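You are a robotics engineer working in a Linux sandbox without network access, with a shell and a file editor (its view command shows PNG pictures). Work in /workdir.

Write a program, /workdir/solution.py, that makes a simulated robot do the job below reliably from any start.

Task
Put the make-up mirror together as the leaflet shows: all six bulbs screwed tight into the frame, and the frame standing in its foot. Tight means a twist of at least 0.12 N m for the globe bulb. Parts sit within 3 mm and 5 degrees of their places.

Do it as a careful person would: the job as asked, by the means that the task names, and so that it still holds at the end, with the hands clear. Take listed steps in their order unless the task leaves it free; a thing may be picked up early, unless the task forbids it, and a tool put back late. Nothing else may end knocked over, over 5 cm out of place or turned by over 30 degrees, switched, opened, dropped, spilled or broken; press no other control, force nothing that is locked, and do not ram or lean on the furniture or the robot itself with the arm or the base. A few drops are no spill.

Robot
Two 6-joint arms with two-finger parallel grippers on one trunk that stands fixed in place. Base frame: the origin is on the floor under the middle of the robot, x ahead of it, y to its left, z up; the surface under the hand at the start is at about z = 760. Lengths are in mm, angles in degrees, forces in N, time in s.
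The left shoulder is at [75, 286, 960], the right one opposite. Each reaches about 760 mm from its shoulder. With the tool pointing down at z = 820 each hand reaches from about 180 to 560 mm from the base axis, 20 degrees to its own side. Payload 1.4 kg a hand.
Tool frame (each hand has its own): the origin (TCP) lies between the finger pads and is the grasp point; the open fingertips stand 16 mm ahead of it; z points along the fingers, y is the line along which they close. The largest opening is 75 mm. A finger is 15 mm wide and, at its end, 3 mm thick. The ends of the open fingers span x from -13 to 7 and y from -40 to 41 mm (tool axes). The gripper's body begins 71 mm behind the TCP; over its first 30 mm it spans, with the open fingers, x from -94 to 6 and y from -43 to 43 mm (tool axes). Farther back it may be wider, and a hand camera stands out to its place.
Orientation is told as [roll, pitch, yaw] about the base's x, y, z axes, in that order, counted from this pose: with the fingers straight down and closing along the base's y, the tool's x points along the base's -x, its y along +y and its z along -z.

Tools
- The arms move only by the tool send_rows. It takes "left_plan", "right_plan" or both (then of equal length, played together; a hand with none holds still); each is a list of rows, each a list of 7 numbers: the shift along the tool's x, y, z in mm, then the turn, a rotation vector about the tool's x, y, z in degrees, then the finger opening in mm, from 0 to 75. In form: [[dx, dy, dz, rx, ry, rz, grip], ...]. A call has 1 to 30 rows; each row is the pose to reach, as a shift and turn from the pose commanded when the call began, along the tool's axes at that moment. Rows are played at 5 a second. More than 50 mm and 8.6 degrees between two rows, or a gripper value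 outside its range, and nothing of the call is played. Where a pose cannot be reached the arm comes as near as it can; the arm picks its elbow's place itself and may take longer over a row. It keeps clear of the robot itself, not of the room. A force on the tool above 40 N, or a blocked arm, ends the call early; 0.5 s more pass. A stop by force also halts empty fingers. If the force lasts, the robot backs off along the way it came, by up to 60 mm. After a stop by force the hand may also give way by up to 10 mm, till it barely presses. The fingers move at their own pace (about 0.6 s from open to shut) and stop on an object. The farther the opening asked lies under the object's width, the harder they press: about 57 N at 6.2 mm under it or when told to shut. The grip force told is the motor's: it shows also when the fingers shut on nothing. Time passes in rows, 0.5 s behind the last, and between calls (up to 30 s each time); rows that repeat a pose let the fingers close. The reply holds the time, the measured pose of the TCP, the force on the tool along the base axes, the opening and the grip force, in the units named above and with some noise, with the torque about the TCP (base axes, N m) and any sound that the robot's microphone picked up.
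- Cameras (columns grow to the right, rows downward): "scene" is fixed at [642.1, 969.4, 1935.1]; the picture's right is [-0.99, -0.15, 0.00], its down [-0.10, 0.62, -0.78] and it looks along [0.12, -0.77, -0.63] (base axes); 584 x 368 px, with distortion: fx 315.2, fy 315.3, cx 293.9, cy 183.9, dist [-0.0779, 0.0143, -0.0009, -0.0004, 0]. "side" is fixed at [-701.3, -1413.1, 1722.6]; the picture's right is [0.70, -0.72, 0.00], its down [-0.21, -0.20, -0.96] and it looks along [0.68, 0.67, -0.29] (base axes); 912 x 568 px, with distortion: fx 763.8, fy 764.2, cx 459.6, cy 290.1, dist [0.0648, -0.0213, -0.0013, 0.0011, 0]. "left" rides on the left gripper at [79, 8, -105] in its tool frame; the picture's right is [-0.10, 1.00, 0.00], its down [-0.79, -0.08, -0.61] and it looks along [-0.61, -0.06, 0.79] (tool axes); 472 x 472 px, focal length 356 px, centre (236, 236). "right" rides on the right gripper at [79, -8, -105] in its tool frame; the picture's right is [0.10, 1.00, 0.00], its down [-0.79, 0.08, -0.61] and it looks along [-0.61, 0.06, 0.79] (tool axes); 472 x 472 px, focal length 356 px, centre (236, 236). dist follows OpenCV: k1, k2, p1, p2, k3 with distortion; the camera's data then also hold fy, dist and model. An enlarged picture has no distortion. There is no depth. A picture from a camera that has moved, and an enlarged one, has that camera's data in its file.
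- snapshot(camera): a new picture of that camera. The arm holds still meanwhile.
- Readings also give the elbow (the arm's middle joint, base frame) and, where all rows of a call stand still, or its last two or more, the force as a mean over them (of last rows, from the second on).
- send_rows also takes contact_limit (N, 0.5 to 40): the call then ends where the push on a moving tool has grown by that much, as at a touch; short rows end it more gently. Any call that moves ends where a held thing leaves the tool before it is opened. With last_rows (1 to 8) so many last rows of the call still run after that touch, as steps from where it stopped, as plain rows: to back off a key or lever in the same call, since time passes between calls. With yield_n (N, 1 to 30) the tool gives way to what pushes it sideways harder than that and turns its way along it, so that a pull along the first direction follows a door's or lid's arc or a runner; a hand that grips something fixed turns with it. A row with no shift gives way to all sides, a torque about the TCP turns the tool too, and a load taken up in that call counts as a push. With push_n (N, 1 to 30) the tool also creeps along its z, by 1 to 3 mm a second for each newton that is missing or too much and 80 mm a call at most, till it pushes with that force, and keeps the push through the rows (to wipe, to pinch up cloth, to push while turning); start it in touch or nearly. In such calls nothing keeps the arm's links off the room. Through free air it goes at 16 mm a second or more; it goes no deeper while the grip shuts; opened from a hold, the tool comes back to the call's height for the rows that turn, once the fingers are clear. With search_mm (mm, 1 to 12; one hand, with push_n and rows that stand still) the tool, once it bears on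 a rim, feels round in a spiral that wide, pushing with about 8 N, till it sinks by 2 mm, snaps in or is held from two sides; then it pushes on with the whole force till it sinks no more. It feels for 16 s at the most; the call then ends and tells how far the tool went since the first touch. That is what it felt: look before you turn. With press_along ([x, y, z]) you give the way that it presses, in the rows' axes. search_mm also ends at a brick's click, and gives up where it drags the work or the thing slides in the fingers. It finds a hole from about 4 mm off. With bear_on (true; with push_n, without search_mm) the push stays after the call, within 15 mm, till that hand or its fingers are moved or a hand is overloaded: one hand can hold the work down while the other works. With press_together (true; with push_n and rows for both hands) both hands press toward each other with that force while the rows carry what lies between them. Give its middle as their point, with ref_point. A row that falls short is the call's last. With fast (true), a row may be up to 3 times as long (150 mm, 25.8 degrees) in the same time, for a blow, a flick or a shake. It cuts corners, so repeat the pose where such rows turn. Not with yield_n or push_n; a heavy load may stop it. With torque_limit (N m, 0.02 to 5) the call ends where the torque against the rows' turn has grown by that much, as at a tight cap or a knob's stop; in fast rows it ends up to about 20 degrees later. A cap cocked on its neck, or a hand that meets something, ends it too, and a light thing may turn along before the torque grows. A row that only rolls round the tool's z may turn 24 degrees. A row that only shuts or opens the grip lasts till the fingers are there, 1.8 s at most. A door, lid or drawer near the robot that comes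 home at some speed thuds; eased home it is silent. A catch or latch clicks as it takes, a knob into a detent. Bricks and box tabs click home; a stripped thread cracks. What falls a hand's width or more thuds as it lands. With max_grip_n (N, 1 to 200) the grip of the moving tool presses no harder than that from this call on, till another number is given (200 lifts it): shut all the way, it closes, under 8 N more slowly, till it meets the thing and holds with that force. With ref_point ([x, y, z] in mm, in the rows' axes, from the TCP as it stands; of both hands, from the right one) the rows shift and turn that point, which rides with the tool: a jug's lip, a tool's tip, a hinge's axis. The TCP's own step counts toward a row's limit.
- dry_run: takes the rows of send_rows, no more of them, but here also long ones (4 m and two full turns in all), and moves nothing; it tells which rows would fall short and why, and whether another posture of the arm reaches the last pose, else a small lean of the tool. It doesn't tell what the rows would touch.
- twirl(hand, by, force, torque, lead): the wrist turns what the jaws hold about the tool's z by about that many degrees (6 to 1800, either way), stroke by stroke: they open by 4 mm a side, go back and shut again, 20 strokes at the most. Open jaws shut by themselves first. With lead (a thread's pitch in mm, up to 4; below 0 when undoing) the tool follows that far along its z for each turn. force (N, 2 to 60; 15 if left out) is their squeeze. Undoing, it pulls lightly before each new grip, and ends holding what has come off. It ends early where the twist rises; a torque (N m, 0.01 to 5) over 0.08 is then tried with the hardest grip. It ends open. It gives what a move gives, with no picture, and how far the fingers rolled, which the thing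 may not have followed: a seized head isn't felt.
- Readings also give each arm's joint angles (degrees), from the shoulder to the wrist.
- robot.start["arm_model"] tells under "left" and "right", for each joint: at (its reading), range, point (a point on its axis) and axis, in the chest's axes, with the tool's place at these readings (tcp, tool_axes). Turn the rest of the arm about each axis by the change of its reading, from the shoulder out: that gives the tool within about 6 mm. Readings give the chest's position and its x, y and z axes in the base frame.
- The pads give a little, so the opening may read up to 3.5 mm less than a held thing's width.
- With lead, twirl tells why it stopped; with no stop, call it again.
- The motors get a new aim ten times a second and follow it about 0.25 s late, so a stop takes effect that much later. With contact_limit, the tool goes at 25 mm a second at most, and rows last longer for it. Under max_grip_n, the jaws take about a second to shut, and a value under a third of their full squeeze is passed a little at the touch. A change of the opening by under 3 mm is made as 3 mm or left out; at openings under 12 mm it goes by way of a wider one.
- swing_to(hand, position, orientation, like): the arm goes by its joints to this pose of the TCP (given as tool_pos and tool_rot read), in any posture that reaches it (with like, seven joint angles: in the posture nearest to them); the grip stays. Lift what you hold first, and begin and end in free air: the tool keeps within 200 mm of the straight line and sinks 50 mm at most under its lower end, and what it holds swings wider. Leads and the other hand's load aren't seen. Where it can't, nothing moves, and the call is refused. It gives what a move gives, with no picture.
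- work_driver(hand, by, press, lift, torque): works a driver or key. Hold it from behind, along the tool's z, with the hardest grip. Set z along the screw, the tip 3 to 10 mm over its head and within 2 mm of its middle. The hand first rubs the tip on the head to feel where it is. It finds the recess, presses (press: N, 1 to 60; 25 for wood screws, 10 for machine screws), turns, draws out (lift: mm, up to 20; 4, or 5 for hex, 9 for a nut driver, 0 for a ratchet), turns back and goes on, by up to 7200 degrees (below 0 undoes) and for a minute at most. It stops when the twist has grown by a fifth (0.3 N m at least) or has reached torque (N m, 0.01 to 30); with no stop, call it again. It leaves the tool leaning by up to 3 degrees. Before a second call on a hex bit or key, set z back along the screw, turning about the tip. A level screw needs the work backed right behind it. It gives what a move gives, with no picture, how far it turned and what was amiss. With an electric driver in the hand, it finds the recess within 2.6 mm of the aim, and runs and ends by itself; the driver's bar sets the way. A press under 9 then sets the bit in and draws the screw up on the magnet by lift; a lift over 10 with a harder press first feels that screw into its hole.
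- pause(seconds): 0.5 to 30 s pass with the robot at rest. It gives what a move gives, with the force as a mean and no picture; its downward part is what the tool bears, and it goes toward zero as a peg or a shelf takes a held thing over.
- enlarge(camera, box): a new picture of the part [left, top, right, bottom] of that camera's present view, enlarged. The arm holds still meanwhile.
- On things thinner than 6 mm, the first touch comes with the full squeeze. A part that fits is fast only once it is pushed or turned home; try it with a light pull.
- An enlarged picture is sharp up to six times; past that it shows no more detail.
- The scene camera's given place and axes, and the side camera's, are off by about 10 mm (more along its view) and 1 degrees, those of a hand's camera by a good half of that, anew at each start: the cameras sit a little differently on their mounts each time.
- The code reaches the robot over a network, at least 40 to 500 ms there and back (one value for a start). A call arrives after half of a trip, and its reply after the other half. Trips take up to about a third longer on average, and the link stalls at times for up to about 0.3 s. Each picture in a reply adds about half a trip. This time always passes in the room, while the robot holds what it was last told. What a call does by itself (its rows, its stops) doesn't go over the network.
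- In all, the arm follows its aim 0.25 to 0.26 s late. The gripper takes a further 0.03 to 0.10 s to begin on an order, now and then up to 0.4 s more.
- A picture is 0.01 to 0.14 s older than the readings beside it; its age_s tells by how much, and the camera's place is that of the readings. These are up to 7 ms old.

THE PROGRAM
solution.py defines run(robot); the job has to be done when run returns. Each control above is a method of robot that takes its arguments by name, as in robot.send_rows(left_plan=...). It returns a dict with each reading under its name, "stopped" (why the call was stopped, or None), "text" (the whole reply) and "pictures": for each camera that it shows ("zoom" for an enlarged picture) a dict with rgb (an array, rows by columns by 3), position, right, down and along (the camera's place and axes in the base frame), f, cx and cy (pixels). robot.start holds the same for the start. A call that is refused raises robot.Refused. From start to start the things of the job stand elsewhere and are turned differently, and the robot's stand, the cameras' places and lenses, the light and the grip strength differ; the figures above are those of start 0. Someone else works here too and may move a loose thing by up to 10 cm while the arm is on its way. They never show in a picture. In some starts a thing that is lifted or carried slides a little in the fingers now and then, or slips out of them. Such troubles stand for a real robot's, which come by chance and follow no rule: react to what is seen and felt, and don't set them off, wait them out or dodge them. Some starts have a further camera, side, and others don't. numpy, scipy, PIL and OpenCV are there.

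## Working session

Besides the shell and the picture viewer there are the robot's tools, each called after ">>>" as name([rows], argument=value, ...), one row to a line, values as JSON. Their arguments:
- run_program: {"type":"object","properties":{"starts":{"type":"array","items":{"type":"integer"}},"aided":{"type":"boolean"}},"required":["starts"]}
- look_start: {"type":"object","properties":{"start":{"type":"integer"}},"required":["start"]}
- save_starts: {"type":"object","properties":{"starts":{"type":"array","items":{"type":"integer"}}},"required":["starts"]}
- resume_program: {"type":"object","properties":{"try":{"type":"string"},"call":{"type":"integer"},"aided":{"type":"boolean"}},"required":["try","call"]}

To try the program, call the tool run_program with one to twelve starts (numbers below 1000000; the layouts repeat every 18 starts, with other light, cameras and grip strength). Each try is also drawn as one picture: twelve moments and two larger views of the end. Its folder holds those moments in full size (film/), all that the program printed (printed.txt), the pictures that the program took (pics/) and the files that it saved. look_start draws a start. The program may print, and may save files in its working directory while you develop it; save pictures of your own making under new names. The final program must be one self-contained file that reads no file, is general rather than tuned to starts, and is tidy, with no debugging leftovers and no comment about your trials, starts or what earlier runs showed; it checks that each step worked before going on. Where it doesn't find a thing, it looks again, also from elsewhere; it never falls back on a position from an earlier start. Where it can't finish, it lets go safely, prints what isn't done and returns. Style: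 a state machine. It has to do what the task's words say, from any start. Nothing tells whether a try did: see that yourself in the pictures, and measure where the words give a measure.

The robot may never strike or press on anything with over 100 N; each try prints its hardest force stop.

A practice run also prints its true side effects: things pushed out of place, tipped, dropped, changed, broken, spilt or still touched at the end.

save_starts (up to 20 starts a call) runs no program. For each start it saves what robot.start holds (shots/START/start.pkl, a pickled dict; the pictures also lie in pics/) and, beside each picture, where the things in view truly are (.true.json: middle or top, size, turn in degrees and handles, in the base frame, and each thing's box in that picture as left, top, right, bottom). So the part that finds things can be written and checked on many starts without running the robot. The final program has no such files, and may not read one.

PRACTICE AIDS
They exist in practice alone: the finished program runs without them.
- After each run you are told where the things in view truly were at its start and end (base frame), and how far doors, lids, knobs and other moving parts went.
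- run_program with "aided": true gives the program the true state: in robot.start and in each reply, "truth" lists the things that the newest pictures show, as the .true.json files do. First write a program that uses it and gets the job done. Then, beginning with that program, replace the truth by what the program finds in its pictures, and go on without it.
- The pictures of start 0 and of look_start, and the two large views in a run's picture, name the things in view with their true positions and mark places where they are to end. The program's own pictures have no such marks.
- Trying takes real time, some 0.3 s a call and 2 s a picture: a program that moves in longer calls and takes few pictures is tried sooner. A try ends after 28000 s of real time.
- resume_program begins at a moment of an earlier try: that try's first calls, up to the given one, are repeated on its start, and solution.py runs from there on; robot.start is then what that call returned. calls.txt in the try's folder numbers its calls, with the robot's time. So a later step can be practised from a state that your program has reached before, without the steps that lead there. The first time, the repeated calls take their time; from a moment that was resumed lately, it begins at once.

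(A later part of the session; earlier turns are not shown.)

```bash
cd /workdir/dev; cat job.py
```

```text
# ---------------------------------------------------------------- handling the bulbs

CARRY_GRIP, TURN_GRIP = 15.0, 6.0
TIGHT_GRIP, HARDEST_GRIP = 13.0, 18.0   # the fingers slip on the globe before the foot lifts
THREAD_START, SEATED = 30.0, 23.2       # how far a globe's middle is out of the socket's mouth
TWIST_RISE = 0.16                       # N m over the twist of a bulb that still turns freely
CLOSE_UP = dict(pixels=30, degrees=0.5)   # a view of a small part of the frame tells little of how it is turned


class Handler(Planner):
    """The moves that the states are made of."""

    def look_again(self, arm, B):
        """Inspects a loose bulb anew and returns its present pose."""
        self.park(self.other(arm))
        seen = self.inspect(arm, B[:3, 3])
        if seen is None:
            raise Trouble('a bulb is no longer where it lay')
        self.loose = [seen if known is B else known for known in self.loose]
        return seen

    def pick(self, arm, B, T):
        """Takes up the bulb at the pose B, with the tool at about T."""
        arm.grip, middle, held = BULB_OPENING, B[:3, 3], inv(T) @ B
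        self.travel(arm, T @ APPROACH)
        for back, step, across in ((16, 10, 12), (0, 4, 6)):
            seen = self.globe(arm, middle, across)
            ray = unit(seen - arm.camera[:3, 3])
            middle = seen - 0.4 * ray * (ray @ (seen - middle))
            T = shifted(T, middle - apply(T, held[:3, 3]))
            arm.line(T @ pose(p=-back * Z), step)
        arm.settle(T, within=1.2, tries=2)
        arm.shut(CARRY_GRIP)
        if not 28 < arm.opening < 37:
            raise Trouble('the fingers missed the globe')
        arm.holds, arm.held = 'bulb', held
        self.loose = [known for known in self.loose if known is not B]
        arm.line(shifted(T, 50 * Z), 14)
        self.check_hold(arm)

    def check_hold(self, arm, view=None):
        """Finds the globe between the fingers anew."""
        middle = self.globe(arm, apply(arm.tool, arm.held[:3, 3]), 9, view)
        arm.held = pose(arm.held[:3, :3], apply(inv(arm.tool), middle))

    def put_down(self, arm, place, T):
        """Lays the held bulb at the pose place, with the tool at about T."""
        self.travel(arm, shifted(T, 35 * Z))
        view = arm.view()
        self.glance(arm, view)
        self.check_hold(arm, view)
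        T = shifted(T, place[:3, 3] - apply(T, arm.held[:3, 3]))
        arm.line(shifted(T, 8 * Z), 6)
        arm.settle(shifted(T, 8 * Z), within=1.2, tries=2)
        arm.line(shifted(T, -3 * Z), 2, touching=True)
        arm.open(BULB_OPENING)
        self.loose.append(place)
        arm.line(arm.tool @ APPROACH, 12)
        self.look_again(arm, place)

    def watch(self, socket, held):
        """Sets the right camera to see a socket from the side, past the left hand."""
        first, last = self.stroke_range(socket, held)
        poses = [self.facing(self.on_axis(socket, out), roll, held) for out in (22, 75) for roll in (first, (first + last) / 2, last)]
        sweep = [self.left.balls(q) for q in (self.world.readings('left', T) for T in poses) if q is not None]
        body = Balls(placed(poses[0], hand_balls(46)[hand_balls(46)[:, 2] < -35]), 10)
        view = self.look_at(self.right, self.on_axis(socket, 20), 300, 64, -15, [Balls(np.vstack(sweep), ARM_GAP)], [body])
        self.confirm(self.right, view, 'frame')

    def side_view(self, socket):
        """An enlarged picture of a socket from the right camera, and that camera's pose in the frame's axes."""
        view = self.right.view()
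        fit = self.match(self.right, view, 'frame')
        if not fit:
            raise Trouble('the frame is not where it was')
        zoom = self.right.zoom(view, self.on_axis(socket, 20), 100)
        C = refine([self.covered(self.right, each, 'frame') for each in (view, zoom)], FRAME, fit.C, (4, 3, 2, 2)).C
        hand = C @ inv(self.mark('frame')) @ self.left.tool
        self.left.hide_hand(zoom, hand, [np.sign(inv(hand)[1, 3])])
        return zoom, inv(C)

    def depth(self, socket):
        """How far the globe of the bulb in a socket is out of the mouth."""
        zoom, camera = self.side_view(socket)
        middle = find_globe(zoom, apply(inv(camera), SOCKETS[socket] - 28 * X), 10, 4)
        if middle is None:
            return np.inf
        ray = camera[:3, :3] @ middle
        return np.linalg.lstsq(np.column_stack([ray, X]), SOCKETS[socket] - camera[:3, 3], rcond=None)[0][1]

    def roll_shift(self, socket, first, last):
        """How far a socket seems to shift, by the left arm's errors, from the first roll to the last."""
        arm, sights = self.left, []
        for roll in (last, first):
            arm.line(self.facing(self.on_axis(socket, 50), roll, arm.held), 15)
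            self.world.drift('left', 0.3)
            view = arm.view()
            sights.append((arm.q, apply(inv(arm.eye) @ self.confirm(arm, view, 'frame', **CLOSE_UP).C, SOCKETS[socket])))
            self.check_hold(arm, view)
        return np.subtract(*[apply(self.world.tool('left', q), mouth) for q, mouth in sights])

    def see_bulb(self, socket, with_axis=False):
        """The held bulb's pose in the frame's axes, from both hand cameras; corrects its pose in the hand."""
        arm, view = self.left, self.left.view()
        self.check_hold(arm, view)
        zoom, camera = self.side_view(socket)
        fit = self.match(arm, view, 'frame', self.right.camera @ inv(camera), **CLOSE_UP)
        middle = fit and find_globe(zoom, apply(inv(camera) @ inv(fit.C) @ arm.eye, arm.held[:3, 3]), 12, 4)
        if middle is None:
            raise Trouble('the bulb is not to be seen before its socket')
        to_tool = (inv(arm.tool) @ self.right.camera @ inv(camera))[:3, :3]
        seen = crossing([inv(fit.C), camera], [apply(arm.eye, arm.held[:3, 3]), middle])
        axis = to_tool.T @ arm.held[:3, 2]
        if with_axis:
            axis = side_axis(zoom, camera, bulb_pose(apply(camera, middle), axis))
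        arm.held = bulb_pose(apply(inv(arm.eye) @ fit.C, seen), to_tool @ axis)
        if abs(arm.held[1, 2]) > 0.25 or not 14 < np.degrees(np.arctan2(-arm.held[0, 2], arm.held[2, 2])) < 45:
            raise Trouble('the bulb sits askew in the fingers')
        return bulb_pose(seen, axis)

    def line_up(self, socket, roll):
        """Brings the cap's tip just before the socket's mouth. Returns the left arm's error there."""
        arm, error = self.left, np.zeros(3)
        arm.line(self.facing(self.on_axis(socket, 48), roll, arm.held), 4, 3)
        for k in range(4):
            B = self.see_bulb(socket, with_axis=k == 0)
            error = apply(arm.tool, arm.held[:3, 3]) - apply(self.mark('frame'), B[:3, 3])
            if k and np.linalg.norm((apply(B, CAP_END * Z) - SOCKETS[socket])[1:]) < 1.5:
                break
            T = self.facing(self.on_axis(socket, CAP_END + 5) + error, roll, arm.held)
            arm.line(T, 4, 3)
            arm.settle(T, apply(arm.held, CAP_END * Z), 1.0, 3)
        return error

    def feel_in(self, socket, roll, point):
        """Presses the globe toward the point and circles it. Returns the point, corrected, at which
        the cap went in up to its thread, or None."""
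        arm, held = self.left, self.left.held
        for radius in (0, 2, 3, 3):
            circle = [point + radius * heading(90, a) for a in range(0, 361, 45)] if radius else []
            arm.through([self.facing(p, roll, held) for p in [point, *circle, point]], 2, touching=True)
            B = self.see_bulb(socket)
            if B[0, 3] > MOUTH_X - THREAD_START - 0.3:
                return point - self.mark('frame')[:3, 1:3] @ (B[:3, 3] - SOCKETS[socket])[1:] / 2
            point = point - self.mark('frame')[:3, 1:3] @ (apply(B, CAP_END * Z) - SOCKETS[socket])[1:]
        return None

    def roll(self, rolls, points, held, **options):
        """Rolls the left hand about the axis of a bulb whose globe goes from the first point to the second."""
        n = int(abs(rolls[1] - rolls[0]) / 6.2) + 2
        poses = [self.facing(point, roll, held) for point, roll in zip(np.linspace(*points, n), np.linspace(*rolls, n))]
        self.left.follow([self.left.solve(T) for T in poses[1:]], **options)

    def back_off(self, arm):
        """Draws a hand back out of what it is close to."""
        if arm.gaps(arm.q, self.furniture() + self.mirror() + self.strays()).min() < 12:
            ways = [arm.tool @ APPROACH, shifted(arm.tool, 50 * Z)]
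            if arm.holds == 'bulb':
                ways = [shifted(arm.tool, -45 * (arm.tool @ arm.held)[:3, 2]), *ways]
            elif arm.holds == 'frame':
                ways = ways[1:]
            arm.line(max(ways, key=lambda T: min(arm.room(T, self.solids(arm), margin=0), 12)), 10)


# ---------------------------------------------------------------- the job

COLLAR_GRASP = pose(tilted(0, 70), (-10.3, -68, 0)) @ pose(p=(1.5, 0, -15.5))   # the tool in the frame's axes
COLLAR = pose(p=(-14.5, -68, 0))
TONGUE_CORNER = pose(p=(5.4, -25, TONGUE_END))
SLOT_DEPTH = 24.5
ORDER = (1, 3, 5, 0, 2, 4)            # the right column first, each from the bottom up
TRAY_PLACES = [(465, 210), (380, 300), (560, 120), (560, 300), (380, 120)]
MOST_TROUBLES, MOST_MOVES = 9, 30


class Job(Handler):
    """The state machine: a state is a method that does one step and returns the next state."""

    def __init__(self, robot):
        super().__init__(robot)
        self.standing, self.tight = False, set()
        self.twists = {socket: [] for socket in ORDER}
        self.arm = self.bulb = self.limit = self.socket = None     # what the next state works on
        self.trail = []                                            # the frame's poses since it left its rests
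        self.troubles = self.moves = 0

    def run(self, state):
        while state:
            try:
                state = state()
            except Trouble as trouble:
                print(f'{state.__name__}: {trouble}')
                self.troubles += 1
                state = self.recover if self.troubles < MOST_TROUBLES else self.give_up

    def around(self, name, offset):
        """Places at which to look for a thing that belongs at this offset on the board."""
        usual = apply(self.board, offset)
        first = self.mark(name)[:3, 3] if name in self.world.nominal else usual
        return [first, usual + (-70, 70, 0), usual + (-70, -70, 0), usual]

    def survey(self):
        for arm in (self.left, self.right):
            if arm.eye is None:
                arm.view()
            self.park(arm)
        if 'tray' not in self.world.nominal:
            self.discover(self.left, 'tray', TRAY_PLACES)
        self.discover(self.left, 'tray', self.around('tray', (0, 230, 0)))
        if self.standing:
            self.find_standing()
        else:
            self.discover(self.left, 'foot', self.around('foot', (60, 0, 0)))
            self.park(self.left)
            self.discover(self.right, 'foot', self.around('foot', (60, 0, 0)))
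            self.discover(self.right, 'frame', self.around('frame', (0, -250, 0)))
        self.scan()
        return self.choose

    def find_standing(self):
        """Finds the standing mirror anew, and whether the socket last worked on holds a bulb."""
        try:
            self.discover(self.left, 'frame', self.around('frame', (60, 0, 0)), RESTING['foot'] @ STANDING)
        except Trouble:
            self.standing = bool(self.tight)
            raise
        F = self.mark('frame')
        foot = pose(rot(Z, bearing(F[:3, 0])[0]), (*apply(F, (0, 0, -135))[:2], BOARD_Z))
        if np.linalg.norm(difference(foot, self.mark('foot'))) > 6:
            self.world.place('foot', foot, ON_THE_BOARD)
        self.check_standing()
        if self.socket is not None:
            self.fitted = self.tight | ({self.socket} if self.shows_bulb(self.socket) else set())

    def shows_bulb(self, socket):
        """Whether the left camera sees a bulb in this socket from any side."""
        for azimuth, elevation in ((-15, -20), (-40, -35), (5, -40)):
            view = self.look_at(self.left, self.on_axis(socket, 26), 260, azimuth, elevation)
            self.confirm(self.left, view, 'frame')
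            if find_globe(view, apply(inv(self.left.camera), self.on_axis(socket, 26)), 7, 8) is not None:
                return True
        return False

    def choose(self):
        """Picks the next step: finish a bulb, lay the bulbs out, stand the frame, fit a bulb, check."""
        self.socket = next((k for k in ORDER if k not in self.tight), None)
        if self.socket is None:
            return self.check
        if self.socket in self.fitted:
            return self.screw
        solids = self.finished()
        if self.plan_move(lambda B: solids):
            return self.move_bulb
        if not self.standing:
            return self.take_frame
        for self.bulb in sorted(self.loose, key=lambda B: B[0, 3]):
            if screwing_grasp(self.left, self.bulb, solids + self.strays(self.bulb)) is not None:
                return self.fetch
        if self.plan_move(lambda B: solids + self.strays(B)):
            return self.move_bulb
        raise Trouble('there is no bulb that can be taken')

    def plan_move(self, solids_for):
        """Whether a bulb that can't be taken for screwing among its solids can be laid better."""
        for self.bulb in sorted(self.loose, key=self.urgency) if self.moves < MOST_MOVES else []:
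            self.limit = self.awkwardness(self.bulb, solids_for(self.bulb))
            for self.arm in (self.left, self.right):
                if self.limit >= UNREADY and self.best_move(self.arm, self.bulb, self.limit):
                    return True
        return False

    def move_bulb(self):
        self.moves += 1
        B = self.look_again(self.arm, self.bulb)
        move = self.best_move(self.arm, B, self.limit)
        if move:
            _, grasp, place, release = move
            self.pick(self.arm, B, grasp)
            self.put_down(self.arm, place, release)
        return self.choose

    def take_frame(self):
        arm = self.right
        self.park(self.left)
        for azimuth in (25, -35):
            self.confirm(arm, self.look_at(arm, self.mark('frame')[:3, 3], 310, azimuth, -62), 'frame')
        arm.grip = 38.0
        self.travel(arm, shifted(self.mark('frame') @ COLLAR_GRASP, 70 * Z))
        for height, step in ((20, 15), (0, 6)):
            self.confirm(arm, arm.view(), 'frame')
            arm.line(shifted(self.mark('frame') @ COLLAR_GRASP, height * Z), step)
        T = self.mark('frame') @ COLLAR_GRASP
        arm.settle(T, within=1, tries=2)
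        arm.line(shifted(T, -2.5 * Z), 2, touching=True)
        arm.shut(200)
        if not 19 < arm.opening < 26:
            raise Trouble('the fingers missed the collar')
        arm.holds, arm.held, self.trail = 'frame', inv(COLLAR_GRASP), [self.mark('frame')]
        halfway = pose(rot(Y, -50) @ LYING, apply(self.board, (-20, -250, 176))) @ pose(p=(15, 68, 0))
        for F in (shifted(self.mark('frame'), 55 * Z), halfway, pose(p=apply(self.board, (45, -150, 216)))):
            self.trail.append(F)
            self.carry(F)
            if not self.holds_firmly():
                raise Trouble('the frame has slid in the fingers')
        return self.stand_frame

    def carry(self, F):
        self.travel(self.right, F @ inv(self.right.held), step=20, turn=4)
        self.check_frame_hold()

    def check_frame_hold(self):
        """Finds the frame's pose in the right hand anew, also where it has swung round the collar."""
        arm, view, best = self.right, self.right.view(), None
        for spin, swing in product((0, 14, -14, 28, -28), (0, 15, -15, 30, -30, 45, -45, 60)):
            if best and best.share > 0.52 or not 19 < arm.opening < 26:
                break
            turned = arm.held @ COLLAR @ nudge([spin, swing, 0, 0, 0, 0]) @ inv(COLLAR)
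            fit = self.match(arm, view, 'frame', arm.tool @ turned)
            best = max(best, fit, key=lambda fit: fit.share * fit.count if fit else 0)
        if not best:
            raise Trouble('the frame is not to be seen in the fingers')
        arm.held = inv(arm.eye) @ best.C

    def holds_firmly(self):
        slip = difference(COLLAR_GRASP @ self.right.held @ COLLAR, COLLAR)
        return np.linalg.norm(slip[:3]) < 12 and slip[3] < 5.5 and abs(slip[5]) < 6

    def watch_slot(self):
        """Sets the left camera to see the slot, and returns the foot's pose in that camera's axes."""
        arm = self.left
        final = self.mark('foot') @ STANDING
        shunned = [Balls(placed(shifted(final, up * Z), FRAME_BALLS), 15) for up in (0, 55)]
        shunned += [Balls(self.right.balls(self.right.solve(shifted(final @ COLLAR_GRASP, up * Z))), ARM_GAP) for up in (0, 55)]
        view = self.look_at(arm, apply(self.mark('foot'), (0, 0, 50)), 350, -55, -27, shunned)
        fit = self.confirm(arm, view, 'foot')
        views = [view, arm.zoom(view, apply(self.mark('foot'), (0, 0, 30)), 180)]
        return refine([self.covered(arm, each, 'foot') for each in views], FOOT, fit.C, (4, 3, 2, 2)).C

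    def see_tongue(self, foot):
        """Corrects the frame's pose in the right hand by what the left camera sees of it and the
        foot. Returns the frame's pose in the foot's axes."""
        arm, view = self.left, self.left.view()
        views = [view, arm.zoom(view, apply(self.mark('foot'), (0, 0, 45)), 180)]
        fit = self.match(arm, view, 'frame', self.right.tool @ self.right.held)
        now = refine([self.covered(arm, each, 'foot') for each in views], FOOT, foot, (8, 5, 3, 2), (0.5, 10))
        if not fit or now.share < 0.3:
            raise Trouble('the tongue is not to be seen over the slot')
        if np.linalg.norm(now.C[:3, 3] - foot[:3, 3]) > 2.5:
            foot[:] = now.C
        return inv(foot) @ refine([self.covered(arm, each, 'frame') for each in views], FRAME, fit.C, (4, 3, 2, 2)).C

    def stand_frame(self):
        """Sets one corner of the tongue into the slot, feels it home, and lowers the frame."""
        arm = self.right
        foot = self.watch_slot()

        def at(x, y, height, pitch, roll):
            corner = pose(rot(Y, pitch) @ rot(X, roll), (x + 5.4, y - 25, FOOT_HEIGHT + height))
            return self.mark('foot') @ corner @ inv(TONGUE_CORNER) @ inv(arm.held)

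        self.travel(arm, at(-4, 7, 30, 8, 6), step=20, turn=4)
        for height in (14, 5):
            arm.held = inv(arm.tool) @ self.mark('foot') @ self.see_tongue(foot)
            arm.line(at(-4, 7, height, 8, 6), 4, 2)
            arm.settle(at(-4, 7, height, 8, 6), (arm.held @ TONGUE_CORNER)[:3, 3], 1.5, 3)
        x, y = (self.see_tongue(foot) @ TONGUE_CORNER)[:2, 3] + (-5.4, 25)
        if abs(x + 4) > 4 or abs(y - 7) > 6:
            raise Trouble('the tongue is not over the slot')
        feel = [(-5, 7, -9, 8, 6), (1, 7, -9, 8, 6), (0, 7, -11, 1, 6), (0, -4, -11, 0, 6), (0, -4, -14, 0, 0), (0, 0, -16, 0, 0)]
        arm.through([at(*point) for point in feel], 2, 1, touching=True)
        if self.see_tongue(foot)[2, 3] > STANDING[2, 3] + SLOT_DEPTH - 2.5:
            raise Trouble('the tongue did not find the slot')
        self.lower_frame(foot)
        arm.open(40)
        self.standing = True
        self.world.place('frame', self.mark('foot') @ STANDING, [2, 2, 1, 4, 4, 1])
        arm.line(arm.tool @ APPROACH, 10)
        self.park(arm)
        self.check_standing()
        return self.choose

    def lower_frame(self, foot):
        """Rocks the frame down its slot, and takes the strain off the arm between the pushes."""
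        arm = self.right
        for _ in range(5):
            F = self.see_tongue(foot)
            if F[2, 3] < STANDING[2, 3] + 2:
                return
            arm.relax()
            mouth = inv(arm.tool) @ self.mark('foot') @ pose(p=(0, 0, FOOT_HEIGHT))
            upright, way = -rotvec(F[:3, :3]) * [1, 1, 0], min(F[2, 3] - STANDING[2, 3], 10)
            rocking = [(0, -1.5, 0.3), (1, 0, 0.5), (0, 1, 0.7), (-1, 0, 0.9), (0, -1.5, 1), (0, 0, 1)]
            arm.through([arm.tool @ mouth @ nudge([*upright + (roll, pitch, 0), 0, 0, -way * part]) @ inv(mouth)
                         for roll, pitch, part in rocking], 3, 1, touching=True)

    def check_standing(self):
        """Makes sure that the frame stands all the way down in its foot; returns the picture."""
        arm = self.left
        view = self.look_at(arm, apply(self.mark('foot'), (0, 0, 60)), 440, -30, -25)
        frame, foot = self.confirm(arm, view, 'frame').C, self.confirm(arm, view, 'foot', degrees=1).C
        mouth = FOOT_HEIGHT * Z
        aside = np.cross(unit(apply(foot, mouth)), apply(frame @ inv(STANDING), mouth))
        if np.linalg.norm(aside) > 3 or np.linalg.norm(difference(frame, foot)[:3]) > 5:
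            raise Trouble('the frame does not sit right in its foot')
        return view

    def fetch(self):
        B = self.look_again(self.left, self.bulb)
        T = screwing_grasp(self.left, B, self.finished() + self.strays(B))
        if T is None:
            return self.choose
        self.pick(self.left, B, T)
        return self.start_bulb

    def start_bulb(self):
        """Sets the held bulb into its socket and gives it the first turn."""
        arm, socket = self.left, self.socket
        self.watch(socket, arm.held)
        first, last = self.stroke_range(socket, arm.held)
        self.travel(arm, self.facing(self.on_axis(socket, 75), last, arm.held))
        shift = self.roll_shift(socket, first, last)
        pushed = THREAD_START - 2 - 0.045 * (SOCKETS[socket][2] + 137)      # the frame leans back through its play
        for _ in range(3):
            error = self.line_up(socket, first)
            start = self.feel_in(socket, first, self.on_axis(socket, pushed) + error)
            if start is not None:
                break
            arm.line(shifted(arm.tool, self.on_axis(socket, 50) - self.on_axis(socket, pushed)), 4)
            self.confirm(self.right, self.right.view(), 'frame')
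        else:
            raise Trouble('the cap does not go into the socket')
        arm.holds = None
        self.fitted.add(socket)
        self.roll((first, last), (start, start + shift), arm.held, touching=True)
        eased = start + shift + self.on_axis(socket, THREAD_START - 2) - self.on_axis(socket, pushed)
        arm.line(self.facing(eased, last, arm.held), 2, touching=True)
        arm.open(ROLL_OPENING)
        return self.screw

    def screw(self):
        """Turns the bulb stroke by stroke, till it is seated and the fingers slip on it."""
        arm, socket, held = self.left, self.socket, slanted()
        first, last = self.stroke_range(socket, held)
        end = self.on_axis(socket, 27)
        if np.linalg.norm(apply(arm.tool, HELD) - end) > 25:
            self.watch(socket, held)
            arm.grip = ROLL_OPENING
            self.travel(arm, self.facing(self.on_axis(socket, 85), last, held))
            view = arm.view()
            self.confirm(arm, view, 'frame', **CLOSE_UP)
            end = self.globe(arm, self.on_axis(socket, 27), 10, view)
        arm.line(self.facing(self.globe(arm, end, 12), last, held), 8, 3)
        inward, twists = self.mark('frame')[:3, 0], self.twists[socket]
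        shift, grip, out = np.zeros(3), TURN_GRIP, np.inf
        for stroke in range(int(2400 / (last - first))):
            end = self.globe(arm, apply(arm.tool, HELD), 9)
            self.roll((last, first), (end, end - shift), held)
            start = self.globe(arm, apply(arm.tool, HELD), 9)
            shift = end - start - inward * (inward @ (end - start))
            arm.settle(self.facing(start, first, held), HELD, 0.8, 2)
            if stroke % 3 == 0 or out < SEATED + 2:
                before, out = out, self.depth(socket)
                if out < SEATED or out > before - 0.2:
                    grip = min(grip + 2.5, HARDEST_GRIP)
            arm.shut(grip)
            self.roll((first, last), (start, start + shift + 1.5 * inward), held, touching=True)
            twists.append(-inward @ arm.reading('moment'))
            arm.open(ROLL_OPENING)
            rise = twists[-2:] - np.median(twists[:7])
            if out < SEATED and (rise[-1] > 1.4 * TWIST_RISE or rise.mean() > TWIST_RISE and grip > TIGHT_GRIP):
                self.tight.add(socket)
                arm.line(shifted(arm.tool, -55 * inward), 12)
                return self.choose
        raise Trouble('the bulb does not get tight')

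    def check(self):
        """Makes sure that the mirror stands with all its bulbs, and takes the hands away."""
        self.park(self.right)
        view = self.check_standing()
        for socket in ORDER:
            near = apply(inv(self.left.camera), self.on_axis(socket, 23))
            if view and find_globe(view, near, 6, 10) is None:
                view = None
            if not view and not self.shows_bulb(socket):
                self.tight.discard(socket)
                self.fitted.discard(socket)
                raise Trouble('a bulb is missing from the frame')
        self.park(self.left)
        print('The mirror stands in its foot, with all six bulbs tight.')

    def free_hands(self):
        """Opens the fingers that hold nothing, takes the strain off the arms, and draws them back."""
        for arm in (self.left, self.right):
            if not arm.holds or arm.opening < 15:
                arm.open(max(arm.opening, BULB_OPENING))
            elif arm.holds == 'bulb':
                arm.relax()
            self.back_off(arm)

    def recover(self):
        self.free_hands()
        if self.right.holds == 'frame':
            self.check_frame_hold()
            if self.holds_firmly() and len(self.trail) == 4:
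                self.carry(self.trail[-1])
                self.discover(self.left, 'foot', self.around('foot', (60, 0, 0)))
                return self.stand_frame
        self.lay_frame_back()
        self.lay_bulbs_down()
        return self.survey

    def lay_bulbs_down(self):
        for arm in (self.left, self.right):
            if arm.holds == 'bulb':
                solids = self.furniture() + self.mirror() + self.strays()
                for held, (_, place) in product((arm.held, slanted()), self.resting_places()):
                    release = setting_down(arm, held, place, solids)
                    if release is not None:
                        self.put_down(arm, place, release)
                        break

    def lay_frame_back(self):
        arm = self.right
        if arm.holds == 'frame':
            self.park(self.left)
            for F in self.trail[-2:0:-1]:
                self.carry(self.in_reach(F))
                self.trail.pop()
            for height in (30, 10, -4):
                self.check_frame_hold()
                arm.line(self.in_reach(shifted(self.trail[0], height * Z)) @ inv(arm.held), 5, 3)
            arm.open(40)
            self.back_off(arm)

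    def in_reach(self, F):
        """The pose F of the held frame, turned in its plane as far as the wrist needs it."""
        turned = [F @ pose(rot(X, turn)) for turn in sorted(range(-40, 41, 5), key=abs)]
        return next((T for T in turned if self.right.margin(T @ inv(self.right.held)) > 4), F)

    def give_up(self):
        for step in (self.free_hands, self.lay_bulbs_down, self.lay_frame_back, self.free_hands):
            try:
                step()
            except Trouble as trouble:
                print(f'{step.__name__}: {trouble}')
        if not self.standing:
            print('Not done: the frame does not stand in its foot.')
        print(f'Not done: {len(SOCKETS) - len(self.tight)} bulbs are not screwed tight, and the mirror is unchecked.')


def run(robot):
    job = Job(robot)
    job.run(job.survey)
```

```bash
cd /workdir/dev; cat arm.py bench.py
```

```text
# ---------------------------------------------------------------- the arms

FRICTION_LAG = np.array([0.2, 0.5, 0.33, 0.25, 0.25, 0.27])   # degrees by which a moving joint trails its aim
JOINT_PLAY = np.array([0.25, 0.2, 0.25, 0.45, 0.45, 0.5])    # a move this long takes up half of that
CAMERA_PLACE, CAMERA_PITCH = np.array([79.0, 0.0, -105.0]), 37.7
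CLEARANCE = 20.0
ARM_GAP = 36.0                                               # the robot keeps its arms this far apart


class Trouble(Exception):
    """A step did not come off."""


class Link:
    """The robot's controls, and the newest readings."""

    def __init__(self, robot):
        self.robot, self.now = robot, dict(robot.start)

    def call(self, name, **arguments):
        try:
            reply = getattr(self.robot, name)(**arguments)
        except self.robot.Refused as refusal:
            raise Trouble(f'{name} was refused: {refusal}') from None
        self.now.update(reply)
        return reply


class Arm:
    """One arm with its hand camera. Poses are true ones: the errors of the readings and the
    joints' friction are made up for."""

    def __init__(self, link, world, hand):
        self.link, self.world, self.hand = link, world, hand
        self.grip = 75.0                     # the opening last commanded
        self.holds, self.held = None, None   # what the hand holds, and its pose in the tool's axes
        self.eye = None                      # the tool's pose in the camera's axes
        self.barred = []                     # joint readings that the robot would not go to
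        self.forget_aim()

    def forget_aim(self):
        self.aim = self.goal = self.q        # the joint angles last commanded, and those meant
        self.sag = np.zeros(6)
        self.way = np.zeros(6)               # the way in which each joint was last driven

    def reading(self, name):
        return self.link.now[f'{self.hand}_{name}']

    @property
    def told(self):
        return pose(Rotation.from_euler('xyz', self.reading('tool_rot'), degrees=True).as_matrix() @ DOWN,
                    self.reading('tool_pos'))

    @property
    def q(self):
        q = joints(self.hand, self.told)
        return np.delete(self.reading('joint angles'), 2) if q is None else q

    @property
    def tool(self):
        return self.world.tool(self.hand, self.q)

    @property
    def camera(self):
        return self.tool @ inv(self.eye)

    @property
    def opening(self):
        return self.reading('opening')

    @property
    def load(self):
        """Balls that cover what the hand holds, in the tool's axes."""
        return placed(self.held, SHAPES[self.holds]) if self.holds else np.zeros((0, 4))

    def azimuth_to(self, point):
        return bearing(point - SHOULDER[self.hand])[0]

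    def margin(self, T):
        return joint_margin(self.world.readings(self.hand, T))

    def solve(self, T):
        q = self.world.readings(self.hand, T)
        if joint_margin(q) < -1:
            raise Trouble(f'the {self.hand} hand cannot reach {T[:3, 3].round()}')
        return q

    def balls(self, q, opening=None):
        """Balls that cover the arm with its load, or with empty fingers at this opening."""
        hand = np.vstack([hand_balls(round(self.opening)), self.load]) if opening is None else hand_balls(round(opening))
        return np.vstack([placed(self.world.tool(self.hand, q), hand), limb_balls(self.hand, q)])

    def gaps(self, q, solids, opening=None):
        balls = self.balls(q, opening)
        return np.array([solid.gap(balls) for solid in solids])

    def room(self, T, solids, opening=None, margin=5.0):
        """The least gap to the solids at the pose T; negative where the pose is out of easy reach."""
        q = self.world.readings(self.hand, T)
        if joint_margin(q) <= margin or any(abs(q - barred).max() < 8 for barred in self.barred):
            return -99.0
        return self.gaps(q, solids, opening).min()

    def play(self, aims, grip=None, **options):
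        """Commands these joint angles, a row each; raises Trouble where the arm is stopped."""
        self.grip = self.grip if grip is None else float(grip)
        for i in range(0, len(aims), 30):
            origin = inv(links(self.hand, self.aim)[-1])
            steps = [origin @ links(self.hand, q)[-1] for q in aims[i:i + 30]]
            plan = [[*map(float, S[:3, 3]), *map(float, rotvec(S[:3, :3])), self.grip] for S in steps]
            reply = self.link.call('send_rows', **{f'{self.hand}_plan': plan}, **options)
            self.aim = aims[i:i + 30][-1]
            if reply['stopped']:
                self.forget_aim()
                raise Trouble(reply['stopped'])
            if 'short by' in reply['text']:
                self.relax()
                if len(aims) > 1:
                    self.barred.append(aims[-1])
                    raise Trouble(f'the {self.hand} arm fell short')

    def relax(self):
        """Makes the present pose the commanded one."""
        self.forget_aim()
        self.link.call('swing_to', hand=self.hand, position=self.reading('tool_pos'), orientation=self.reading('tool_rot'))

    def follow(self, path, hold=3, touching=False, **options):
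        """Runs through these joint readings, each aim ahead by its joint's friction. In free air
        the arm's present sag is made up for; while touching, the sag found before stays."""
        if not touching:
            self.goal, self.sag = self.q, self.aim - self.q - self.way * FRICTION_LAG
        aims = []
        for q in path:
            self.way = np.clip(self.way + (q - self.goal) / JOINT_PLAY, -1, 1)
            self.goal = q
            aims.append(q + self.sag + self.way * FRICTION_LAG)
        self.play(aims + aims[-1:] * hold, **options)

    def through(self, poses, step=30.0, turn=6.0, touching=False, **options):
        """Moves the TCP along straight lines through these poses."""
        corners = [self.world.tool(self.hand, self.goal if touching else self.q), *poses]
        path = [self.solve(T) for A, B in zip(corners, corners[1:]) for T in between(A, B, step, turn)]
        self.follow(path, touching=touching, **options)

    def line(self, T, step=30.0, turn=6.0, **options):
        self.through([T], step, turn, **options)

    def evenly(self, a, b, step, turn):
        """Joint readings from a to b, with all joints turning evenly."""
        poses = [links(self.hand, q)[-1] for q in np.linspace(a, b, 7)]
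        d = np.array([difference(A, B) for A, B in zip(poses[1:], poses)])
        n = int(6.3 * max(np.linalg.norm(d[:, 3:], axis=1).max() / step, np.linalg.norm(d[:, :3], axis=1).max() / turn)) + 1
        return list(np.linspace(a, b, n + 1)[1:])

    def travel(self, T, solids, step=32.0, turn=6.5):
        """Moves to the pose T by a way that keeps clear of the solids."""
        a, b = self.q, self.solve(T)
        need = np.minimum(CLEARANCE, np.minimum(self.gaps(a, solids), self.gaps(b, solids)) - 3)

        def clear(q):
            return (self.gaps(q, solids) >= need).all()

        def passable(p, q):
            return all(map(clear, self.evenly(p, q, 14, 5)))

        route = [b]
        if not passable(a, b):
            ends = [links(self.hand, q)[-1] for q in np.linspace(a, b, 5)]
            asides = product(ends, (0, -60, -140), (0, 60, 140, 240))
            stops = [joints(self.hand, shifted(E, (back, 0, up))) for E, back, up in asides if back or up]
            route = shortest_route(np.array([a, *[q for q in stops if joint_margin(q) > 4 and clear(q)], b]), passable)
            if route is None:
                raise Trouble(f'the {self.hand} arm finds no free way')
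        self.follow([q for p, r in zip([a, *route], route) for q in self.evenly(p, r, step, turn)])
        self.world.drift(self.hand, 0.15)

    def settle(self, T, point=(0, 0, 0), within=0.8, tries=5):
        """Corrects until a point of the tool is where the pose T puts it."""
        for _ in range(tries):
            if (np.linalg.norm(apply(T, point) - apply(self.tool, point)) < within
                    and np.linalg.norm(difference(T, self.tool)[:3]) < 1.5):
                return
            self.follow(list(self.q + np.outer((0.25, 0.5, 0.7), self.solve(T) - self.q)), hold=2)

    def shut(self, force):
        self.play([self.aim], 0, max_grip_n=force)

    def open(self, opening):
        self.holds = None
        self.play([self.aim], opening)
        self.relax()

    def viewpoints(self, target, azimuth, elevation, distance):
        """Tool poses from which the camera shows the target clear of the fingers, those that are
        nearest to the wished line of sight first."""
        level = np.cos(np.radians(elevation))
        changes = sorted(product(range(-60, 61, 10), range(-32, 33, 8), (1, 1.15, 0.85, 1.35), range(-50, 51, 25)),
                         key=lambda c: (c[0] * (0.2 + level)) ** 2 + c[1] ** 2 + (90 * c[2] - 90) ** 2 + (0.4 * c[3]) ** 2)
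        for turn, rise, stretch, spin in changes:
            sight = heading(azimuth + turn, elevation + rise)
            R = rot(sight, spin) @ tilted(azimuth + turn, 90 + elevation + rise - CAMERA_PITCH + 19.5)
            yield pose(R, target - sight * distance * stretch - R @ CAMERA_PLACE)

    def view(self):
        view = View(self.link.call('snapshot', camera=self.hand)['pictures'][self.hand])
        if self.eye is None:
            self.eye = fit_fingers(view, self.opening, inv(view.told) @ self.told).C
        self.hide_hand(view, self.eye)
        return view

    def zoom(self, view, point, size):
        """An enlarged picture of a square, size mm wide, round a point that the view shows."""
        P = apply(inv(self.camera), point)
        half = int(np.clip(view.f * size / P[2] / 2, 40, 200))
        middle = np.clip(view.project(P), half, view.size - half).astype(int)
        box = [int(edge) for edge in (*(middle - half), *(middle + half))]
        enlarged = View(self.link.call('enlarge', camera=self.hand, box=box)['pictures']['zoom'])
        self.hide_hand(enlarged, self.eye)
        return enlarged

    def hide_hand(self, view, C, sides=(1, -1)):
        """Marks where this hand, at the pose C in a camera's axes, covers that camera's picture."""
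        for side in sides:
            finger = (FINGER + [0, self.opening / 2, 0]) * [1, side, 1]
            view.hide(apply(C, finger[:6]))
            view.hide(apply(C, finger[[0, 3, 4, 5, 6, 7]]))
        view.hide(apply(C, [[x, y, z] for x in (-94, 4) for y in (-70, 70) for z in (-62, -75)]))


# ---------------------------------------------------------------- looking at the table

LYING = np.column_stack([-Z, X, -Y])          # the frame on its back, its tongue to the left
STANDING = pose(p=(0, 0, 157.5))              # the frame in the foot's axes
TRAY_TOP = 18.0
RESTING = {'tray': pose(p=(0, 0, BOARD_Z)), 'foot': pose(p=(0, 0, BOARD_Z)), 'frame': pose(LYING, (0, 0, 812))}
ON_THE_BOARD = [0.2, 0.2, 10, 60, 60, 0.5]    # how far a thing's turn and shift are open when it lies flat
ANYHOW = [8, 8, 10, 60, 60, 15]
WOBBLE = [1, 1, 0.7, 2, 2, 0.7]
BODY = [Box(pose(), (-300, -475, 0), (198, 475, 838)),                # what the robot keeps its own hands out of
        Balls(np.array([[60, y, z, 70.0] for y in (-300, 300) for z in (860, 910, 960)]))]
SCAN = [(-80, 330), (60, 330), (60, 150), (-80, 150), (-80, -30), (60, -30),
        (-80, 480), (60, 480), (190, 350), (-80, -200), (60, -200), (-80, -400), (60, -400)]


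class Bench:
    """What is known of the things on the table, and the ways of looking at them."""

    def __init__(self, robot):
        self.link, self.world = Link(robot), World()
        self.left, self.right = Arm(self.link, self.world, 'left'), Arm(self.link, self.world, 'right')
        self.loose = []          # poses of the bulbs that lie about
        self.fitted = set()      # the sockets that hold a bulb
        self.outlooks = cycle([(0, -72), (0, -80), (-35, -62), (35, -62)])

    def other(self, arm):
        return self.right if arm is self.left else self.left

    def mark(self, name):
        return self.world.mark(name)

    def furniture(self):
        if 'tray' not in self.world.nominal:
            return [*BODY, Box(pose(), (150, -2000, 0), (2000, 2000, 840)), Box(pose(), (490, -2000, 0), (2000, 2000, 1030))]
        board = self.board
        return [*BODY, Box(board, (-175, -2000, -700), (2000, 2000, TABLE_Z - BOARD_Z)),
                Box(board, (-125, -400, -9), (125, 400, 0)),
                Box(board, (-95, -370, 0), (95, -150, 35)),                                  # the frame's rests
                Box(board @ pose(rot(Y, 17), (128, 0, -9)), (0, -212, 0), (250, 212, 285)),  # the leaflet
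                Box(self.mark('tray'), (-64, -95, 0), (64, 95, TRAY_TOP))]

    @property
    def board(self):
        return self.mark('tray') @ pose(p=(0, -230, 0))

    def mirror(self, F=None, fitted=None):
        """The foot and, unless a hand holds it, the frame with its bulbs; or with the frame at F."""
        solids = []
        if 'foot' in self.world.nominal:
            solids.append(Box(self.mark('foot'), (-45, -70, 0), (45, 70, FOOT_HEIGHT)))
        if F is None and 'frame' in self.world.nominal and self.right.holds != 'frame':
            F = self.mark('frame')
        if F is not None:
            collars = np.array([[*socket + 7 * X, 13] for socket in SOCKETS])
            solids += [Box(F, (FACE_X, -90, -105), (8, 90, 105)), Box(F, (-6, -25, TONGUE_END), (6, 25, 0)),
                       Balls(placed(F, np.vstack([collars, fitted_balls(self.fitted if fitted is None else fitted)])))]
        return solids

    def strays(self, but=None):
        return [Balls(placed(B, BULB_BALLS)) for B in self.loose if B is not but]

    def solids(self, arm):
        """All that the arm has to keep clear of."""
        other = self.other(arm)
        return self.furniture() + self.mirror() + self.strays() + [Balls(other.balls(other.q), ARM_GAP)]

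    def travel(self, arm, T, **options):
        arm.travel(T, self.solids(arm), **options)

    def park(self, arm):
        """Takes the arm up and out to its own side."""
        T = pose(tilted(0, 25), (330, 390 if arm is self.left else -390, 1030))
        if np.linalg.norm(arm.tool[:3, 3] - T[:3, 3]) > 40:
            self.travel(arm, T)

    def look_at(self, arm, target, distance, azimuth, elevation, shunned=(), blockers=()):
        """Turns the arm's camera on the target and takes a picture."""
        solids = self.solids(arm) + list(shunned)
        for T in arm.viewpoints(target, azimuth, elevation, distance):
            sight = np.column_stack([np.linspace(target, apply(T, CAMERA_PLACE), 30)[3:], np.full(27, 5.0)])
            if arm.room(T, solids) > CLEARANCE + 5 and all(blocker.gap(sight) > 0 for blocker in blockers):
                self.travel(arm, T)
                return arm.view()
        raise Trouble(f'the {arm.hand} camera gets no view of {target.round()}')

    def covered(self, arm, view, name):
        """The view with all that may cover a landmark marked in it."""
        balls = [placed(B, BULB_BALLS) for B in self.loose]
        for each in (self.left, self.right):
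            if each is not arm:
                balls.append(placed(each.tool, hand_balls(round(each.opening))))
            if each.holds != name:
                balls.append(placed(each.tool, each.load))
        if 'frame' in self.world.nominal and self.right.holds != 'frame':
            balls.append(placed(self.mark('frame'), fitted_balls(self.fitted) if name == 'frame' else FRAME_BALLS))
        return view.behind(placed(inv(arm.camera), np.vstack(balls)))

    def match(self, arm, view, name, T=None, pixels=45, degrees=8):
        """The fit of a landmark that the view shows close to its known pose, or to T; else None."""
        C = inv(arm.camera) @ (self.mark(name) if T is None else T)
        view = self.covered(arm, view, name)
        P, uv, _ = image_edges(view, MODELS[name], C)
        if (view.shows(uv) & (P[:, 2] > 20)).sum() < 50:
            return None
        fit = locate(view, MODELS[name], C, pixels, degrees)
        return fit if fit.share > 0.42 and fit.count > 35 else None

    def confirm(self, arm, view, name, **options):
        """Takes in the view of a landmark that may have shifted a little; returns the fit."""
        fit = self.match(arm, view, name, **options)
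        self.world.loosen(name, WOBBLE if name == 'frame' else [0, 0, 0.5, 1.5, 1.5, 0])
        if not fit or self.world.observe(arm.hand, arm.q, arm.eye, name, fit, 8) > 8:
            raise Trouble(f'the {name} is not where it was')
        return fit

    def glance(self, arm, view):
        """Takes in the tray and the foot, where the view happens to show them."""
        for name in ('tray', 'foot'):
            fit = self.match(arm, view, name, pixels=15)
            if fit and fit.share > 0.6:
                self.world.observe(arm.hand, arm.q, arm.eye, name, fit, 5)

    def discover(self, arm, name, places, resting=None):
        """Looks at these places in turn till a landmark shows that rests in its usual way, or in this one."""
        for place in places:
            T = shifted(RESTING[name] if resting is None else resting, (*place[:2], 0))
            view = self.look_at(arm, T[:3, 3], 430, 0.4 * arm.azimuth_to(T[:3, 3]), -62 if resting is None else -30)
            C = inv(arm.camera) @ spot(view, arm.camera, MODELS[name], T, 220, range(-36, 37, 6))
            fit = locate(view, MODELS[name], C, pixels=12)
            if fit.share > 0.5 and fit.count > 0.3 * len(MODELS[name].front):
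                if name not in self.world.nominal or self.world.observe(arm.hand, arm.q, arm.eye, name, fit, 6) > 6:
                    seen = arm.camera @ fit.C
                    turn = rot(Z, rotvec(seen[:3, :3] @ T[:3, :3].T)[2])
                    self.world.place(name, pose(turn @ T[:3, :3], (*seen[:2, 3], T[2, 3])),
                                     ANYHOW if name == 'frame' else ON_THE_BOARD)
                    self.world.observe(arm.hand, arm.q, arm.eye, name, fit, 9)
                return
        raise Trouble(f'the {name} is not to be seen')

    def globe(self, arm, near, across, view=None):
        """The place of the globe that the arm's camera shows near this point."""
        middle = find_globe(view or arm.view(), apply(inv(arm.camera), near), across, 8)
        if middle is None:
            raise Trouble('the bulb is not where it should be')
        return apply(arm.camera, middle)

    def possible_axes(self, middle):
        """The ways in which a bulb with its globe here can point without reaching into the furniture."""
        solids = self.furniture() + self.mirror()
        axes = [axis for axis in ALL_AXES if min(solid.gap(np.array([[*middle + 29 * axis, 6]])) for solid in solids) > -4]
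        if (abs(apply(inv(self.mark('tray')), middle)[:2]) < (50, 80)).all():
            return [axis for axis in axes if axis[2] > -0.4] + [-Z]
        return axes or ALL_AXES

    def inspect(self, arm, near):
        """The pose of the bulb that lies near this point, seen from above and from its side; or None."""
        views, joints_at, middles = [], [], []
        azimuth, elevation, across = 0.6 * arm.azimuth_to(near), -80, 22
        for _ in range(2):
            others = [Balls(placed(B, BULB_BALLS)) for B in self.loose if np.linalg.norm(B[:3, 3] - near) > 25]
            view = self.look_at(arm, near, 215, azimuth, elevation, blockers=self.mirror() + others)
            self.glance(arm, view)
            middle = find_globe(view, apply(inv(arm.camera), near), across, 18)
            if middle is None:
                return None
            views, joints_at, middles = [*views, view], [*joints_at, arm.q], [*middles, middle]
            cameras = [self.world.tool(arm.hand, q) @ inv(arm.eye) for q in joints_at]
            near = crossing(cameras, middles)
            sights = [(v, shifted(c, near - apply(c, m))) for v, c, m in zip(views, cameras, middles)]
            B = find_stem(sights, near, self.possible_axes(near))
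            aside = (bearing(B[:3, 2])[0] - azimuth) % 180 - 90
            azimuth, elevation, across = azimuth + np.clip(aside, -55, 55), -42, 14
        return B

    def may_hold_bulb(self, points):
        """Whether each of these points lies over the open table, off the frame and the known bulbs."""
        x, y, _ = apply(inv(self.board), points).T
        allowed = (x > -185) & (x < np.where(abs(y) < 225, 125, 260)) & (abs(y) < 600)
        allowed &= (abs(apply(inv(self.mark('frame')), points)) > (45, 100, 115)).any(1)
        for B in self.loose:
            allowed &= np.linalg.norm(points[:, :2] - B[:2, 3], axis=1) > 22
        return allowed

    def scan(self):
        """Looks over the table, from another side each time, till all the loose bulbs are known."""
        self.loose = []
        turn, elevation = next(self.outlooks)
        for x, y in SCAN:
            if len(self.loose) + len(self.fitted) >= len(SOCKETS):
                return
            arm, target = self.left if y > -100 else self.right, apply(self.board, (x, y, GLOBE))
            self.park(self.other(arm))
            view = self.look_at(arm, target, 310, 0.4 * arm.azimuth_to(target) + turn, elevation)
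            self.glance(arm, view)
            for near in spot_globes(view, arm.camera, BOARD_Z + 21, self.may_hold_bulb):
                B = self.inspect(arm, near) if self.may_hold_bulb(near[None])[0] else None
                if B is not None and all(np.linalg.norm(B[:3, 3] - known[:3, 3]) > 20 for known in self.loose):
                    self.loose.append(B)
```

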